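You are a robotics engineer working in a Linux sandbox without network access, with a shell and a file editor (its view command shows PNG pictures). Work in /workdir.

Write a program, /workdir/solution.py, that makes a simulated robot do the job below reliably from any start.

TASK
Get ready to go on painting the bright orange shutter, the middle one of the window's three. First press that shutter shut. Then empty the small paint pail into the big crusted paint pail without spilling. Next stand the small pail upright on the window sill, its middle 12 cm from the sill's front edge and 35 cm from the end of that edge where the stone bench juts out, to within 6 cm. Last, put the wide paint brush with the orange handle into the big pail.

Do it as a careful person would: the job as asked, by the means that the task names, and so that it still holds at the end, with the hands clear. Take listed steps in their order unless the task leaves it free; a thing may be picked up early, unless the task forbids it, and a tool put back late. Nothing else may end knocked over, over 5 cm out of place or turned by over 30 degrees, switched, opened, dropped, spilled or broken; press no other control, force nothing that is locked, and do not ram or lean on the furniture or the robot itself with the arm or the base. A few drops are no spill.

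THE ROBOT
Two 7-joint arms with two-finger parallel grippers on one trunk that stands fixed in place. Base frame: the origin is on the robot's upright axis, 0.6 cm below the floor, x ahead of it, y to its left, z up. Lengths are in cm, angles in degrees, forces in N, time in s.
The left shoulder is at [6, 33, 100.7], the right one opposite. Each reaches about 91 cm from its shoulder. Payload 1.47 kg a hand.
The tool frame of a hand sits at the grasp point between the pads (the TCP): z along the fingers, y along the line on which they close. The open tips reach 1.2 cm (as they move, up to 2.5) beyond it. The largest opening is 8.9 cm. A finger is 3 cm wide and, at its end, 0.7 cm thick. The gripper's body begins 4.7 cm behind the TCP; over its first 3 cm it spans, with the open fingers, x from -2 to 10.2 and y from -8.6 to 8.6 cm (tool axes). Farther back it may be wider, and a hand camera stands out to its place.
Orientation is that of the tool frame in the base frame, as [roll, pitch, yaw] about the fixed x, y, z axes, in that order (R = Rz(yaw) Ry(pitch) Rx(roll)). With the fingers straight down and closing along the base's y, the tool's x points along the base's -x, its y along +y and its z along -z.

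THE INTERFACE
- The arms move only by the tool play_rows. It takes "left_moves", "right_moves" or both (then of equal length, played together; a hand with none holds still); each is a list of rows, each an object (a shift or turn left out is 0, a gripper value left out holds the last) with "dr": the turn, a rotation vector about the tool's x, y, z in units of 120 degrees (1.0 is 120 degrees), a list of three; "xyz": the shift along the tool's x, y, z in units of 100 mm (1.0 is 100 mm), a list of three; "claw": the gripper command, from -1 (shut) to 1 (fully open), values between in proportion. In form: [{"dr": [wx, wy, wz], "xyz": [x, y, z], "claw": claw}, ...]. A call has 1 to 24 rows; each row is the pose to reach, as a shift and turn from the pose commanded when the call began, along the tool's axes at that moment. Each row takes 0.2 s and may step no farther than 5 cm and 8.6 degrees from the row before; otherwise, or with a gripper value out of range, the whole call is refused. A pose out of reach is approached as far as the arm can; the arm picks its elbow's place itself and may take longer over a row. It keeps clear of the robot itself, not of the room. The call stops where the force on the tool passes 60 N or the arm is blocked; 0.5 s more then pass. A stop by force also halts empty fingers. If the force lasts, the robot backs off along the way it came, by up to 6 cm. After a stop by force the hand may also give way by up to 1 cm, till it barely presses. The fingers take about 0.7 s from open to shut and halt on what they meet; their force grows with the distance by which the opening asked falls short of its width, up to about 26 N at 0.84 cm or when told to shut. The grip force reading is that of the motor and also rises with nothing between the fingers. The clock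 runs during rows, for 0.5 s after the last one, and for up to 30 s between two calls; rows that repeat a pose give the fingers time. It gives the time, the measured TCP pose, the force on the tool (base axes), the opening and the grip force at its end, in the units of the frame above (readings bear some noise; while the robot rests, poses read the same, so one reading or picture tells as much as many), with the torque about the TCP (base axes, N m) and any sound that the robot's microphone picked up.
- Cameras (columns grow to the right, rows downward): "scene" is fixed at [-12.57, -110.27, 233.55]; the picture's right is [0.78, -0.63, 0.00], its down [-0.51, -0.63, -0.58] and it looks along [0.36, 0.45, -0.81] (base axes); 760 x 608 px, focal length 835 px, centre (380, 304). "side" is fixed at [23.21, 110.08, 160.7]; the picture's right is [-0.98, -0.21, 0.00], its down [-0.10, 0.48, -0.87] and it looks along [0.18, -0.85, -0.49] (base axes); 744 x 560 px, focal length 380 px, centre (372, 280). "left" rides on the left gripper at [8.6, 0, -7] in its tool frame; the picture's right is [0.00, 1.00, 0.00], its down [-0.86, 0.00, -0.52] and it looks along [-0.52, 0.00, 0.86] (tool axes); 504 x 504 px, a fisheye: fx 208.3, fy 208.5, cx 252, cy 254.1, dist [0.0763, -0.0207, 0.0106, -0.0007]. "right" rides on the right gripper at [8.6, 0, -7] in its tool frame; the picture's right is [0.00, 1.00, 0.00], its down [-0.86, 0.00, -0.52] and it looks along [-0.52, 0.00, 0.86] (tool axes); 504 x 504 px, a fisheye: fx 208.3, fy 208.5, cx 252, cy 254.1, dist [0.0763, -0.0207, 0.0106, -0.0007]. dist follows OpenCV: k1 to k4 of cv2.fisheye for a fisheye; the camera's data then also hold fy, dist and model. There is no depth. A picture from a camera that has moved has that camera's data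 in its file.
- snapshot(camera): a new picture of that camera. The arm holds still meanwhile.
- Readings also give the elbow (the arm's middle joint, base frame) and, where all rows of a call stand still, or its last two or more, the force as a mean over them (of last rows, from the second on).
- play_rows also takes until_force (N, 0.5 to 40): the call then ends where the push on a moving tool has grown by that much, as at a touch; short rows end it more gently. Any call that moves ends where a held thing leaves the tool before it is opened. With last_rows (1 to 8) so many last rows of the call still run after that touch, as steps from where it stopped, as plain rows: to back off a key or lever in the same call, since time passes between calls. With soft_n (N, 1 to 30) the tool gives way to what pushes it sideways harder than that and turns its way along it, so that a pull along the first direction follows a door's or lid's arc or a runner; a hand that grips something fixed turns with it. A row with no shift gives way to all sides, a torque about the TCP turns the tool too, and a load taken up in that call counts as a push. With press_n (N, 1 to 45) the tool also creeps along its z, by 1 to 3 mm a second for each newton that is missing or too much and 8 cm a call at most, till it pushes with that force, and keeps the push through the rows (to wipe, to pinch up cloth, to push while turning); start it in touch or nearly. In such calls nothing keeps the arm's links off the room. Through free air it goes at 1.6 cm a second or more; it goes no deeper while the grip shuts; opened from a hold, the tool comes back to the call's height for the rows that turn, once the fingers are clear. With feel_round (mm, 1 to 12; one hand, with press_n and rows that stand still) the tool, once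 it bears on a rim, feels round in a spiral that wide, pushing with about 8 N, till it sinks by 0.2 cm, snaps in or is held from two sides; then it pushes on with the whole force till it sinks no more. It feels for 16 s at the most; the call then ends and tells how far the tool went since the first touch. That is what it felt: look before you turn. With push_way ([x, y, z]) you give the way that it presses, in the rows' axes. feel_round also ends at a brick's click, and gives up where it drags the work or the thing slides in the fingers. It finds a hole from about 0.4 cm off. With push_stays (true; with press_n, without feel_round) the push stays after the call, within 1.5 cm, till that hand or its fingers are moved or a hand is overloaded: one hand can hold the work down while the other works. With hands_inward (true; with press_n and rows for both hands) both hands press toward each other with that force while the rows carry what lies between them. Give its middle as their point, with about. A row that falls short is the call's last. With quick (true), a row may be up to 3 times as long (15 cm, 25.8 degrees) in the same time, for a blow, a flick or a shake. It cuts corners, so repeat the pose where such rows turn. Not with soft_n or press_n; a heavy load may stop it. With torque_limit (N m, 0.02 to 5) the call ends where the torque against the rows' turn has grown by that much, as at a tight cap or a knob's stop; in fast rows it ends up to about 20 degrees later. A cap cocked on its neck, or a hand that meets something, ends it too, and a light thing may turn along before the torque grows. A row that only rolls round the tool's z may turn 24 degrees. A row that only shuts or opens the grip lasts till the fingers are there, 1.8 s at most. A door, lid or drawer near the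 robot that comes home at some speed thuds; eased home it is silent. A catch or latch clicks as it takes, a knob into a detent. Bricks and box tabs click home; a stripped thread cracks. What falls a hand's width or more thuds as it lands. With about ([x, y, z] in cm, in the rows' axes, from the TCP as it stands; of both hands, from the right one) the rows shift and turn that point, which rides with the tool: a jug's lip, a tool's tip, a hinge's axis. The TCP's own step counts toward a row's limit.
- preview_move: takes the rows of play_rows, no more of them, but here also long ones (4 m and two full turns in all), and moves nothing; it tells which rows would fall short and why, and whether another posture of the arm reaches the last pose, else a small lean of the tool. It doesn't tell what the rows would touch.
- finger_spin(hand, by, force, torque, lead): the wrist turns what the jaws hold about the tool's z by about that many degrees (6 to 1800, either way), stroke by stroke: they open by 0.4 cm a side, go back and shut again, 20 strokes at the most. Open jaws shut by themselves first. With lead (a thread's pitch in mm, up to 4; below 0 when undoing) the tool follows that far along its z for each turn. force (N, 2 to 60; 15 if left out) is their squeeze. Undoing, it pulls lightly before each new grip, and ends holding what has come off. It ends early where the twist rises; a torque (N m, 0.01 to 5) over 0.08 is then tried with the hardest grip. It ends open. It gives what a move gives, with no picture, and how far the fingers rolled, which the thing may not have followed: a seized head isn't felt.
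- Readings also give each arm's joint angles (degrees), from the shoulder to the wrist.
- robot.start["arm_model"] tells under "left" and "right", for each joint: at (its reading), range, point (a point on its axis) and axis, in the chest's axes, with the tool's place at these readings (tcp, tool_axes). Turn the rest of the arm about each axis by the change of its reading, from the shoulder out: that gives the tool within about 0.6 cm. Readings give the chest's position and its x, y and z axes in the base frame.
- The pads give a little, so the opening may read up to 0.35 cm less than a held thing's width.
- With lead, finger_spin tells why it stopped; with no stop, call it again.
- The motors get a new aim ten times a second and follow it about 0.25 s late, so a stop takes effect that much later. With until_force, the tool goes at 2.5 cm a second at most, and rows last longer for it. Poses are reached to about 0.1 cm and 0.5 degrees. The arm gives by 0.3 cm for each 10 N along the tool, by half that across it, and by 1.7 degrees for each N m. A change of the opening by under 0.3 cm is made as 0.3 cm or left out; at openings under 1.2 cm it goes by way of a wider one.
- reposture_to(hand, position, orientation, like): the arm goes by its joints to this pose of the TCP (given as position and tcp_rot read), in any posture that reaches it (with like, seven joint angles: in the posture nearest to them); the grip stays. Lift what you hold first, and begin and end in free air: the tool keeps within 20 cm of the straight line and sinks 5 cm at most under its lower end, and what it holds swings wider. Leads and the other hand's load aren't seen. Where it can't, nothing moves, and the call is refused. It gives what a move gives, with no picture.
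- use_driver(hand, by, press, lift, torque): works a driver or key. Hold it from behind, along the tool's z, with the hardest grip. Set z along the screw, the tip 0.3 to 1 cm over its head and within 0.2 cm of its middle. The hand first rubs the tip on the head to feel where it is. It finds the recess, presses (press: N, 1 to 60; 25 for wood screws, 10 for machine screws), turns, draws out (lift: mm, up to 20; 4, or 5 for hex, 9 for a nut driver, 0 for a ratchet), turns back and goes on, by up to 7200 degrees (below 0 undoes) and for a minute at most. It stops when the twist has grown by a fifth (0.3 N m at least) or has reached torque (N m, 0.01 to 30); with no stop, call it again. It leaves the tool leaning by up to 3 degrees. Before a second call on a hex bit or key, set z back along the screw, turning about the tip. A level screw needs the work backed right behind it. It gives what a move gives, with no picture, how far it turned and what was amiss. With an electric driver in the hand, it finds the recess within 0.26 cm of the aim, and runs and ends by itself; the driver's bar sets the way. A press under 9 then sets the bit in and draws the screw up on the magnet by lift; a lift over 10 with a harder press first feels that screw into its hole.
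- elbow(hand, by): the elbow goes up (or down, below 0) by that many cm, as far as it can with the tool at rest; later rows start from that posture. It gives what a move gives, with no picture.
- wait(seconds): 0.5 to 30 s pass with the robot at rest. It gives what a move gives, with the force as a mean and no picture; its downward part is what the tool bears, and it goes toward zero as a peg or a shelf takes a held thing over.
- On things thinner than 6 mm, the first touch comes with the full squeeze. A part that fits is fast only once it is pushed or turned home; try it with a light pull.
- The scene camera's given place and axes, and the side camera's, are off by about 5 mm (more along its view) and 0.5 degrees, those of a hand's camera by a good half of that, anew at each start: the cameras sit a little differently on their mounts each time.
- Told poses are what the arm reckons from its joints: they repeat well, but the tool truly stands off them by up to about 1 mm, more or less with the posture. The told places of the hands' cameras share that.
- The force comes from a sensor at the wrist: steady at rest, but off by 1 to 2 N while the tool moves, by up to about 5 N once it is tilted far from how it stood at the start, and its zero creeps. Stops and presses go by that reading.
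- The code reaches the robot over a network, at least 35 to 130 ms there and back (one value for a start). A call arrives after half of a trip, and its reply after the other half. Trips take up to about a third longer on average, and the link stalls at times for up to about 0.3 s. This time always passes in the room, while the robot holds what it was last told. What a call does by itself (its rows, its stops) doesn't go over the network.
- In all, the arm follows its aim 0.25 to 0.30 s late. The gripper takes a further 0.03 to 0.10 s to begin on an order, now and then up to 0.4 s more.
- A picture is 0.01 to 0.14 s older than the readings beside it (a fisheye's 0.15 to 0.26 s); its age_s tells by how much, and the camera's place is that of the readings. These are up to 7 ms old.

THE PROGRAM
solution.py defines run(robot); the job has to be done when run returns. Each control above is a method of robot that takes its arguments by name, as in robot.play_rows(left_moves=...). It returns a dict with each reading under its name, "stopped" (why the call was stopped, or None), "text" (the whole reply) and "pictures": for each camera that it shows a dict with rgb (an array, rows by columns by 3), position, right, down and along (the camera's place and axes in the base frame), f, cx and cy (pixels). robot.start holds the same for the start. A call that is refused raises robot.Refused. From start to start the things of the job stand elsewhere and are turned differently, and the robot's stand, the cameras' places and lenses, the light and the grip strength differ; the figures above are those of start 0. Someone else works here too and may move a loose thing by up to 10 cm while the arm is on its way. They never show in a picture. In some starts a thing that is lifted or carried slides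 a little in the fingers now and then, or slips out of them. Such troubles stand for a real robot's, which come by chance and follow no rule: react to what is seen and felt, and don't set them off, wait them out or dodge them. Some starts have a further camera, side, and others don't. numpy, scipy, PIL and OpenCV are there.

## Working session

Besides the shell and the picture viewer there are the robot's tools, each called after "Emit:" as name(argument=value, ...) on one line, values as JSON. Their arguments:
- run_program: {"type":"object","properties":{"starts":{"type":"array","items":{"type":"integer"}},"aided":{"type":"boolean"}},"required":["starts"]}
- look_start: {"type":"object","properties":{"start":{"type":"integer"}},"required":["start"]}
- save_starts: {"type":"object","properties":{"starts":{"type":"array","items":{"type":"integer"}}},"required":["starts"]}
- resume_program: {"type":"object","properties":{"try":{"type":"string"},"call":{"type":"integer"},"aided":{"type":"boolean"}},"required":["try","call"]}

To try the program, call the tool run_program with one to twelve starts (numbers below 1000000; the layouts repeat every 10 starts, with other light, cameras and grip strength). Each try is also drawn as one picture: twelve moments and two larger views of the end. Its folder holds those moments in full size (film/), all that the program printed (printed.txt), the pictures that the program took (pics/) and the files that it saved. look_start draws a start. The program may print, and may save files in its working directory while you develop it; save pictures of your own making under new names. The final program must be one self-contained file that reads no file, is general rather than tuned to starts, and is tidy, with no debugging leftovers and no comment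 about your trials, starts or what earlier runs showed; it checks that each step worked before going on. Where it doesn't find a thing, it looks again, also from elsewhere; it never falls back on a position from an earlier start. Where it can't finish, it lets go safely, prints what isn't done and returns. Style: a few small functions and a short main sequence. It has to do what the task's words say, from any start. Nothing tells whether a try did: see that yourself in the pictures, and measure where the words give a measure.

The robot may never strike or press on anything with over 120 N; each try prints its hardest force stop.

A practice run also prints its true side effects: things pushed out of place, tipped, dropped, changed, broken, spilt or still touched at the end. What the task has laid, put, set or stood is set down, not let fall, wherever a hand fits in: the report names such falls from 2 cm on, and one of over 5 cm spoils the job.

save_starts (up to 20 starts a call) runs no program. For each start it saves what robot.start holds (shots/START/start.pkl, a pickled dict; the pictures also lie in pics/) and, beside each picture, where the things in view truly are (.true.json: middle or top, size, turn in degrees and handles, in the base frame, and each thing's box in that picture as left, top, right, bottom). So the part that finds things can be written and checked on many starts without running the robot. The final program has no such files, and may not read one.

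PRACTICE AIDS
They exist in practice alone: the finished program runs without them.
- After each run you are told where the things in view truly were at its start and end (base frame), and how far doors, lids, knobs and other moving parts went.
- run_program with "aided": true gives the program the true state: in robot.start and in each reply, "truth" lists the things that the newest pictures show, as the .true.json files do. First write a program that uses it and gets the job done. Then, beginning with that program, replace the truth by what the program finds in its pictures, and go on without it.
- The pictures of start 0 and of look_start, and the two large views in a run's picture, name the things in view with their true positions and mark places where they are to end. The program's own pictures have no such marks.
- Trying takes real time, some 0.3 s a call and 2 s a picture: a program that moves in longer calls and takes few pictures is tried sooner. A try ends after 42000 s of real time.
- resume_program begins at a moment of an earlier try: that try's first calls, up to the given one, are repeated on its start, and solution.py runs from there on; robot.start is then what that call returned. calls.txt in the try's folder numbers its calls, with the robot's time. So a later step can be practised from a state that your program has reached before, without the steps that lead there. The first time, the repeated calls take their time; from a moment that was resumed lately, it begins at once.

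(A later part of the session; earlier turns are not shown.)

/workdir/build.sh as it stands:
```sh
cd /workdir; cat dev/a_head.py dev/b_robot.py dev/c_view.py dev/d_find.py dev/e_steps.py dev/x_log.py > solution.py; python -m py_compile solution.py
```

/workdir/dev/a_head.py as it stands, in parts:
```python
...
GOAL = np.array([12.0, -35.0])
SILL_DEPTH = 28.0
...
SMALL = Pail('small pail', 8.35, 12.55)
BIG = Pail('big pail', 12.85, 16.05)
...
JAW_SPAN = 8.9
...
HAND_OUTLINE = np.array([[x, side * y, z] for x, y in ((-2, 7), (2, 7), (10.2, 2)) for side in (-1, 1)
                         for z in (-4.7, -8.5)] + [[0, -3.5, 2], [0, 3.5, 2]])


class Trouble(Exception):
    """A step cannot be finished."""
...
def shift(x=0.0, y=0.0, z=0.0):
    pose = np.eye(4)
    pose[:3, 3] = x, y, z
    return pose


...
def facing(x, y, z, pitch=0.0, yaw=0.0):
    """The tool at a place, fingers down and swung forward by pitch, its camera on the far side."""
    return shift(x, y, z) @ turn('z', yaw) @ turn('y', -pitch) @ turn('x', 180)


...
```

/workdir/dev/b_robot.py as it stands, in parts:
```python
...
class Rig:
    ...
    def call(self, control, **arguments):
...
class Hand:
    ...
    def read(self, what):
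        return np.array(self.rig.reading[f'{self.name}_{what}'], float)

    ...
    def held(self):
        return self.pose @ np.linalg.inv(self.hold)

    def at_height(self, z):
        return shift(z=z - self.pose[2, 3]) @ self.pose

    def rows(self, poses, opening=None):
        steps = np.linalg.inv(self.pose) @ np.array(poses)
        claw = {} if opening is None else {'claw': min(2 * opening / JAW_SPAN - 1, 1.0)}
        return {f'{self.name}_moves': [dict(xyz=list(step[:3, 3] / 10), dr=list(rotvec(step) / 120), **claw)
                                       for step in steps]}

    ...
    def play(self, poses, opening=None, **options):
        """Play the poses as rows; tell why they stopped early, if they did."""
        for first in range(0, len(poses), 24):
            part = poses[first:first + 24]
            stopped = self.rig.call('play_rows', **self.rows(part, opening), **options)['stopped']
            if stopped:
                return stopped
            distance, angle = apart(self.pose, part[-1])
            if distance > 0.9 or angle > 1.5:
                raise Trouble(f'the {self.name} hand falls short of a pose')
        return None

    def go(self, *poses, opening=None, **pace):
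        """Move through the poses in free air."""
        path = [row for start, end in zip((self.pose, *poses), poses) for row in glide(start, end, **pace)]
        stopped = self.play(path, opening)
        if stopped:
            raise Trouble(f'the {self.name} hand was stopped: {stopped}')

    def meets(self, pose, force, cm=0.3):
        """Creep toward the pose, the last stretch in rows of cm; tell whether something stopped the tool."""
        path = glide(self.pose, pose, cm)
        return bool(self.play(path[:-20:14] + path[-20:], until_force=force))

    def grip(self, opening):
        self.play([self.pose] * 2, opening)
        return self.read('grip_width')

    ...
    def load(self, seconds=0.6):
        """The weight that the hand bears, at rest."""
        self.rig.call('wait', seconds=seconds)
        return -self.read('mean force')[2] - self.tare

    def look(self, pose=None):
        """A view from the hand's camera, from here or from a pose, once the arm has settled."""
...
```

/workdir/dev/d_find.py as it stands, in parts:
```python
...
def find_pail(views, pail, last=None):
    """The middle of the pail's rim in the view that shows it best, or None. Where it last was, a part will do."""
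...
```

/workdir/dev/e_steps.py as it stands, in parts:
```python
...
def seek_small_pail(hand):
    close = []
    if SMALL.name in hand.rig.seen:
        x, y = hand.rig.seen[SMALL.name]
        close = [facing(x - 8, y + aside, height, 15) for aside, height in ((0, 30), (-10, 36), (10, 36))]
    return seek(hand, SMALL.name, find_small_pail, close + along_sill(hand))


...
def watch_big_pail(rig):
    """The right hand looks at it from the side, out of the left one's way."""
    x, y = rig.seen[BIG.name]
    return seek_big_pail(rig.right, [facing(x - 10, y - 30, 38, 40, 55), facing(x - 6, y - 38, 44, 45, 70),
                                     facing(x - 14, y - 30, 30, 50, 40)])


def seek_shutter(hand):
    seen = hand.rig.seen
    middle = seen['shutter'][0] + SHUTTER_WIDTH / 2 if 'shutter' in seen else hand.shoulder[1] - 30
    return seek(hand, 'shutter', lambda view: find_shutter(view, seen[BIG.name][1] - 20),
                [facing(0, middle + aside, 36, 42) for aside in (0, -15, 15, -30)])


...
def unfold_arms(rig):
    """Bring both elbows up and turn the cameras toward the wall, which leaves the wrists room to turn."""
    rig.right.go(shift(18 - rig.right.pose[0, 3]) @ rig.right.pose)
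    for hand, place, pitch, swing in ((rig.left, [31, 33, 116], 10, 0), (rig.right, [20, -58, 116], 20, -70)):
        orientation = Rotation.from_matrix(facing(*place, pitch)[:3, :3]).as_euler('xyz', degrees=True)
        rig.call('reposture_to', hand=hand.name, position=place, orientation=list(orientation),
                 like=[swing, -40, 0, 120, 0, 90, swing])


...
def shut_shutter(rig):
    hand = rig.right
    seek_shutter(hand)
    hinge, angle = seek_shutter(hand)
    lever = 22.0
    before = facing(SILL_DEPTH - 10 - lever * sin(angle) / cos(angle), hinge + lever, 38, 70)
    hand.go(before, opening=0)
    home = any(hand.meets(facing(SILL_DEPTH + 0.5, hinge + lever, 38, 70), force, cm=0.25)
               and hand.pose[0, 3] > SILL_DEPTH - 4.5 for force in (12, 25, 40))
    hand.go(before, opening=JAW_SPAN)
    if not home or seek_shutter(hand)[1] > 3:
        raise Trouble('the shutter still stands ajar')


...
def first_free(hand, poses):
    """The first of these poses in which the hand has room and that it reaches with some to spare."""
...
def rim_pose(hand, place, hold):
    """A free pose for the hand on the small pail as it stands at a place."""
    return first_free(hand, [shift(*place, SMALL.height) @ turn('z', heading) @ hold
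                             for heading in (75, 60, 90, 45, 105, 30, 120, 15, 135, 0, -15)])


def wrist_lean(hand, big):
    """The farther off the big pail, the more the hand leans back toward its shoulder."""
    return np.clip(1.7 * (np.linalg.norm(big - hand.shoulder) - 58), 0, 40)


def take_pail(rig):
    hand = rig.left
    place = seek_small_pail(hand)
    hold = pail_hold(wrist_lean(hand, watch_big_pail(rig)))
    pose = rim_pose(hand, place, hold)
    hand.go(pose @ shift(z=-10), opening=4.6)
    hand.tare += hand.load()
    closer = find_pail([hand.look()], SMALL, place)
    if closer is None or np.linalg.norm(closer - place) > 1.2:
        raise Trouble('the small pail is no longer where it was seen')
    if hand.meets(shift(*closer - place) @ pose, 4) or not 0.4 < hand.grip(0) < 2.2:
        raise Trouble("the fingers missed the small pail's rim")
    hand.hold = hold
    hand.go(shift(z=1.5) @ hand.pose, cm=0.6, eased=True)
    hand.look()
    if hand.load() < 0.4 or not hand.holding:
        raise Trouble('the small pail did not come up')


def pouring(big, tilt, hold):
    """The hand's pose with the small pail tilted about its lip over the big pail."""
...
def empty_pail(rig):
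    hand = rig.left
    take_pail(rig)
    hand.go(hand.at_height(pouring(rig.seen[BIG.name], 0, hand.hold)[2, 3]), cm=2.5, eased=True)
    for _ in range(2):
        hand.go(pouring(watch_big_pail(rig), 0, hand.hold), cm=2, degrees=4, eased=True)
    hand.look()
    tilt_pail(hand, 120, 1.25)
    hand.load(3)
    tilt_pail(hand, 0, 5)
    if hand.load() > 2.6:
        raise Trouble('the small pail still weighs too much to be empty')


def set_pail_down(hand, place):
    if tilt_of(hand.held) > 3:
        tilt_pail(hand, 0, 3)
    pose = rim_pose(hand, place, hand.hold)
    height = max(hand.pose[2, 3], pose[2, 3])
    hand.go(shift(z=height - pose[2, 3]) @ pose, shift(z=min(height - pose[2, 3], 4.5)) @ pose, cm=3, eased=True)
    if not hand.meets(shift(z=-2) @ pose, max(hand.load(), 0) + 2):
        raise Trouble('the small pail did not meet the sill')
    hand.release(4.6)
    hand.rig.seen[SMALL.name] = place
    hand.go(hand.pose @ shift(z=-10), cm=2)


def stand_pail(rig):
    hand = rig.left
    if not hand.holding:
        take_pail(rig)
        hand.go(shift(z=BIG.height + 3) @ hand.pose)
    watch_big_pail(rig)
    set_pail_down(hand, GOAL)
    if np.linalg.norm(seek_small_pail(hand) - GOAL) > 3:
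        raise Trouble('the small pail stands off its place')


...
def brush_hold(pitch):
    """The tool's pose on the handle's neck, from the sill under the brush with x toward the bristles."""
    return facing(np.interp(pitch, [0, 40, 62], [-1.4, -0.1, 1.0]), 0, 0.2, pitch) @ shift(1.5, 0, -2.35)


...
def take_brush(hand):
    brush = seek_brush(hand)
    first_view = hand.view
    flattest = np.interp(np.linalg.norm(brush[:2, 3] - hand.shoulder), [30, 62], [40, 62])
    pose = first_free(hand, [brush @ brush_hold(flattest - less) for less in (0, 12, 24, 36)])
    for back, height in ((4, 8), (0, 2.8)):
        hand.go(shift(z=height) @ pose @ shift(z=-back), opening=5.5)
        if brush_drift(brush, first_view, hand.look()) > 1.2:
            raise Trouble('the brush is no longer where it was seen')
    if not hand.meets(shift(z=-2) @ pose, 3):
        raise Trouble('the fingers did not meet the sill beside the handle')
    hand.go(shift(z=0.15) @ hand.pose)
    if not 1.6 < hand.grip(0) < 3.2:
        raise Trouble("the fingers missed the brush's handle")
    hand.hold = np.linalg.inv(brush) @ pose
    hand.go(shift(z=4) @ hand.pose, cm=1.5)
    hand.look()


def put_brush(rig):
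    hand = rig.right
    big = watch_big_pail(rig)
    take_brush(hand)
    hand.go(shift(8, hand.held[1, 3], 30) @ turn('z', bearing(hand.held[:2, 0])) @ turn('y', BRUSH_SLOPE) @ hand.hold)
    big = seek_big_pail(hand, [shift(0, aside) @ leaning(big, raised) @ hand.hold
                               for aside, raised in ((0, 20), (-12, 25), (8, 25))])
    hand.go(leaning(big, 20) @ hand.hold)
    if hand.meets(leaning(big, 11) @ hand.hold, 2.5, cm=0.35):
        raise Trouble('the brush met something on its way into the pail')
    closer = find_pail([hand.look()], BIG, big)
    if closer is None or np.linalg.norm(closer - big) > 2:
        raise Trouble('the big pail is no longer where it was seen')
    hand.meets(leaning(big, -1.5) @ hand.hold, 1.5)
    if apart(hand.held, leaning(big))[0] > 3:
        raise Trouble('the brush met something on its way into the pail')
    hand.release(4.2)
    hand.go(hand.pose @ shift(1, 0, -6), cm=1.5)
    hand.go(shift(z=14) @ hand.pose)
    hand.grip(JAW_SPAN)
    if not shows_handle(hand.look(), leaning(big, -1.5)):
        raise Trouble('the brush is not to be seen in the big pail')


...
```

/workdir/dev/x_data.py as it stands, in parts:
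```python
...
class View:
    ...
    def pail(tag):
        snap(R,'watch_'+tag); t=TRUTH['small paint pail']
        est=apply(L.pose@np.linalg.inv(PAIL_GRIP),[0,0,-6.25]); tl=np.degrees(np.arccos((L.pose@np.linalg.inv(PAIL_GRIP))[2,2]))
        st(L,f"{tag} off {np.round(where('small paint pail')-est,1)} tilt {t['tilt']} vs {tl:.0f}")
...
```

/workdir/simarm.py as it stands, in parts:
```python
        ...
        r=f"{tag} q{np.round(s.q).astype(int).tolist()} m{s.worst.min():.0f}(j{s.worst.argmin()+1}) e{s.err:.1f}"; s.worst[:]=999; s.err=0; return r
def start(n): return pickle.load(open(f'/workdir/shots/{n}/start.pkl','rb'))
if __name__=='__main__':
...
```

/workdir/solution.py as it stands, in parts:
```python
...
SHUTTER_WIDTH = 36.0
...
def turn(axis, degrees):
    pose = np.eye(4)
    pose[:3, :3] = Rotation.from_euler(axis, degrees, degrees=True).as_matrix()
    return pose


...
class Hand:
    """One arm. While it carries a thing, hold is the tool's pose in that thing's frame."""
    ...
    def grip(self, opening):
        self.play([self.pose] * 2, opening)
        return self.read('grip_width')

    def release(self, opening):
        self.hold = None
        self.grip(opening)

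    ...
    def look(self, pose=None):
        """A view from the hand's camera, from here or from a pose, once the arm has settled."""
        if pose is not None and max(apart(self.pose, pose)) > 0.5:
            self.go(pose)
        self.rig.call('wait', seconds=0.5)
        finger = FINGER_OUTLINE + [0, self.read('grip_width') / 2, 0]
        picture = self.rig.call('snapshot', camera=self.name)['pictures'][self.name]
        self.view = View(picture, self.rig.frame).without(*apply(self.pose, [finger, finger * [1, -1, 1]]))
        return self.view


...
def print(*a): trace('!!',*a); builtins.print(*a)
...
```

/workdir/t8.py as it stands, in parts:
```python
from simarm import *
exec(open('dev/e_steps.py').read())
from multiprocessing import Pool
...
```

```bash
cd /workdir && mkdir -p old/dev13 && cp dev/*.py old/dev13/ && python - <<'EOF'
import re
def sub(path, old, new):
    s=open(path).read(); assert s.count(old)==1,(path,old,s.count(old)); open(path,'w').write(s.replace(old,new))
B='dev/b_robot.py'; E='dev/e_steps.py'; A='dev/a_head.py'
sub(B,"if distance > 0.9 or angle > 1.5:","if distance > 1.2 or angle > 3:")
sub(B,"        self.play([self.pose] * 2, opening)\n","        self.rig.call('play_rows', **self.rows([self.pose] * 2, opening))\n")
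sub(A,"""                         for z in (-4.7, -8.5)] + [[0, -3.5, 2], [0, 3.5, 2]])""",
"""                         for z in (-4.7, -8.5)] + [[0, -3.5, 2], [0, 3.5, 2]]
                        + [[x, y, z] for x in (-4, 4) for y in (-4, 4) for z in (-18, -30)])""")
sub(E,'''def seek_shutter(hand):''','''def confirm_pail(hand, pail, tolerance):
    """The pail's place in a new view, which has to agree with where it was last seen."""
    last = hand.rig.seen[pail.name]
    place = find_pail([hand.look()], pail, last)
    if place is None or np.linalg.norm(place - last) > tolerance:
        raise Trouble(f'the {pail.name} is no longer where it was seen')
    return place


def seek_shutter(hand):''')
sub(E,'''    home = any(hand.meets(facing(SILL_DEPTH + 0.5, hinge + lever, 38, 70), force, cm=0.25)
               and hand.pose[0, 3] > SILL_DEPTH - 4.5 for force in (12, 25, 40))
    hand.go(before, opening=JAW_SPAN)
''','''    try:
        home = any(hand.meets(facing(SILL_DEPTH + 0.5, hinge + lever, 38, 70), force, cm=0.25)
                   and hand.pose[0, 3] > SILL_DEPTH - 4.5 for force in (12, 25, 40))
    finally:
        hand.go(before, opening=JAW_SPAN)
''')
sub(E,"np.clip(1.7 * (np.linalg.norm(big - hand.shoulder) - 58), 0, 40)","np.interp(np.linalg.norm(big - hand.shoulder), [55, 75], [0, 40])")
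sub(E,'''    closer = find_pail([hand.look()], SMALL, place)
    if closer is None or np.linalg.norm(closer - place) > 1.2:
        raise Trouble('the small pail is no longer where it was seen')
''','''    closer = confirm_pail(hand, SMALL, 1.2)
''')
sub(E,'''    hand.look()
    if hand.load() < 0.4''','''    if hand.load() < 0.4''')
sub(E,'''    hand.go(hand.at_height(pouring(rig.seen[BIG.name], 0, hand.hold)[2, 3]), cm=2.5, eased=True)
    for _ in range(2):
        hand.go(pouring(watch_big_pail(rig), 0, hand.hold), cm=2, degrees=4, eased=True)
    hand.look()
''','''    over = pouring(rig.seen[BIG.name], 0, hand.hold)
    hand.go(hand.at_height(over[2, 3]), cm=2.5, eased=True)
    hand.go(over, cm=2, degrees=4, eased=True)
    confirm_pail(rig.right, BIG, 2)
''')
sub(E,'''    pose = rim_pose(hand, place, hand.hold)
    height = max(''','''    hand.go(shift(*place - hand.held[:2, 3]) @ hand.pose, cm=2.5, eased=True)
    watch_big_pail(hand.rig)
    pose = rim_pose(hand, place, hand.hold)
    height = max(''')
sub(E,'''def stand_pail(rig):
    hand = rig.left
    if not hand.holding:
        take_pail(rig)
        hand.go(shift(z=BIG.height + 3) @ hand.pose)
    watch_big_pail(rig)
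    set_pail_down(hand, GOAL)
    if np.linalg.norm(seek_small_pail(hand) - GOAL) > 3:
''','''def pail_in_place(hand):
    return not hand.holding and np.linalg.norm(seek_small_pail(hand) - GOAL) < 4


def stand_pail(rig):
    hand = rig.left
    if pail_in_place(hand):
        return
    if not hand.holding:
        take_pail(rig)
        hand.go(shift(z=BIG.height + 3) @ hand.pose)
    set_pail_down(hand, GOAL)
    if not pail_in_place(hand):
''')
sub(E,"[brush @ brush_hold(flattest - less) for less in (0, 12, 24, 36)]","[brush @ brush_hold(pitch) for pitch in (flattest, flattest - 12, 22, 0)]")
sub(E,"hand.go(shift(8, hand.held[1, 3], 30)","hand.go(shift(9, hand.held[1, 3], 30)")
EOF
grep -n "def lay_brush_down" -A8 dev/e_steps.py; grep -h "take_pail/load" runs/01[23]*/trace.txt | awk '{print $10}' | tr -d '],' | sort -n | head -30 | tr '\n' ' '
```

```text
282:def lay_brush_down(hand):
283-    pose = hand.rig.seen['brush'] @ hand.hold
284-    hand.go(hand.at_height(32), shift(z=30) @ pose, shift(z=6) @ pose)
285-    hand.meets(shift(z=-2) @ pose, 3)
286-    hand.release(5.5)
287-
288-
289-# ---------------------------------------------------------------- the job
290-
-10.44 -9.96 -9.76 -9.51 -9.29 -8.89 -8.81 -8.75 -8.49 -8.34 -8.19 -7.89 -7.88 -7.8 -7.74 -7.64 -7.64 -7.61 -7.51 -7.5 -7.47 -0.91 -0.53 -0.36 -0.25 -0.14 -0.13 -0.11 -0.1 -0.08 
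```

```bash
cd /workdir && python - <<'EOF'
def sub(path, old, new):
    s=open(path).read(); assert s.count(old)==1,(path,old,s.count(old)); open(path,'w').write(s.replace(old,new))
E='dev/e_steps.py'
sub(E,'''    hand.go(shift(z=4) @ hand.pose, cm=1.5)
    hand.look()
''','''    hand.go(shift(z=4) @ hand.pose, cm=1.5)
''')
sub(E,'''    big = watch_big_pail(rig)
    take_brush(hand)''','''    watch_big_pail(rig)
    take_brush(hand)''')
sub(E,'''    closer = find_pail([hand.look()], BIG, big)
    if closer is None or np.linalg.norm(closer - big) > 2:
        raise Trouble('the big pail is no longer where it was seen')
''','''    confirm_pail(hand, BIG, 2)
''')
sub(E,'''    pose = hand.rig.seen['brush'] @ hand.hold
''','''    """Lay it before the shutter, turned so that it is easy to take again."""
    seen = hand.rig.seen
    seen['brush'] = shift(8, seen['shutter'][0] + SHUTTER_WIDTH / 2) @ turn('z', 30)
    pose = seen['brush'] @ hand.hold
''')
import pickle
cams=[list(map(float,pickle.load(open(f'shots/{n}/start.pkl','rb'))['pictures']['scene']['position'])) for n in range(20)]
for n in range(10): print(n,cams[n],cams[n+10])
open('dev/y_fault.py','w').write('''

CAMS=%r
LAY=[0]; DONE=set()
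def once(tag,*lays):
    if LAY[0] in lays and tag not in DONE:
        DONE.add(tag); print('INJECT',tag); return True
    return False
def drop(hand):
    hand.grip(5); hand.grip(0)
_take_brush=take_brush
def take_brush(hand):
    global brush_hold
    keep=brush_hold
    if once('pitch0',6): brush_hold=lambda p: keep(0)
    if once('pitch22',7): brush_hold=lambda p: keep(22)
    try: _take_brush(hand)
    finally: brush_hold=keep
    if once('drop low',0): drop(hand); raise Trouble('left the tool')
    if once('turned',9):
        pose=shift(10,hand.held[1,3])@turn('z',100)@hand.hold
        hand.go(shift(z=6)@pose); hand.meets(shift(z=-2)@pose,3); hand.release(5.5); raise Trouble('turned')
_sbp=seek_big_pail
def seek_big_pail(hand,outlooks):
    if hand.holding and hand.name=='right' and once('drop high',4): drop(hand); raise Trouble('left the tool')
    return _sbp(hand,outlooks)
_lean=wrist_lean
def wrist_lean(hand,big): return {1:40,3:35}.get(LAY[0],_lean(hand,big))
_confirm=confirm_pail
def confirm_pail(hand,pail,tol):
    if pail is BIG and (once('moved pour',2) or hand.holding and once('moved brush',3,1)): raise Trouble('injected')
    return _confirm(hand,pail,tol)
_rim=rim_pose
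def rim_pose(hand,place,hold):
    if LAY[0]==5: return first_free(hand,[shift(*place,SMALL.height)@turn('z',15 if hand.holding else -15)@hold])
    return _rim(hand,place,hold)
_spd=set_pail_down
def set_pail_down(hand,place):
    if once('off place',7): place=place+[4,-6]
    return _spd(hand,place)
_meets=Hand.meets
def meets(self,*a,**k):
    if self.name=='left' and self.holding and once('drop pail',8): drop(self); raise Trouble('left the tool')
    return _meets(self,*a,**k)
Hand.meets=meets
_run2=run
def run(robot):
    LAY[0]=int(np.argmin(np.linalg.norm(np.array(CAMS)-robot.start['pictures']['scene']['position'],axis=1)))%%10
    _run2(robot)
'''%cams)
EOF
sh build.sh && cat dev/y_fault.py >> solution.py && python -m py_compile solution.py
```

```text
0 [-12.57, -110.27, 233.55] [-23.35, -40.65, 221.95]
1 [25.04, -102.12, 189.85] [-8.09, 94.0, 183.0]
2 [10.79, -134.18, 215.35] [5.07, -94.98, 203.14]
3 [-45.46, -48.5, 199.9] [-42.34, -45.95, 204.32]
4 [-1.83, -0.79, 150.7] [-21.54, -103.77, 214.55]
5 [-38.49, -50.81, 202.36] [28.96, -88.12, 212.98]
6 [14.18, -107.76, 231.86] [-8.66, -52.45, 222.05]
7 [-15.52, -46.42, 221.64] [31.99, -85.15, 215.53]
8 [-7.26, -105.64, 229.05] [-0.84, -59.57, 222.36]
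9 [-22.58, -55.85, 218.91] [-38.45, -65.02, 200.63]
```

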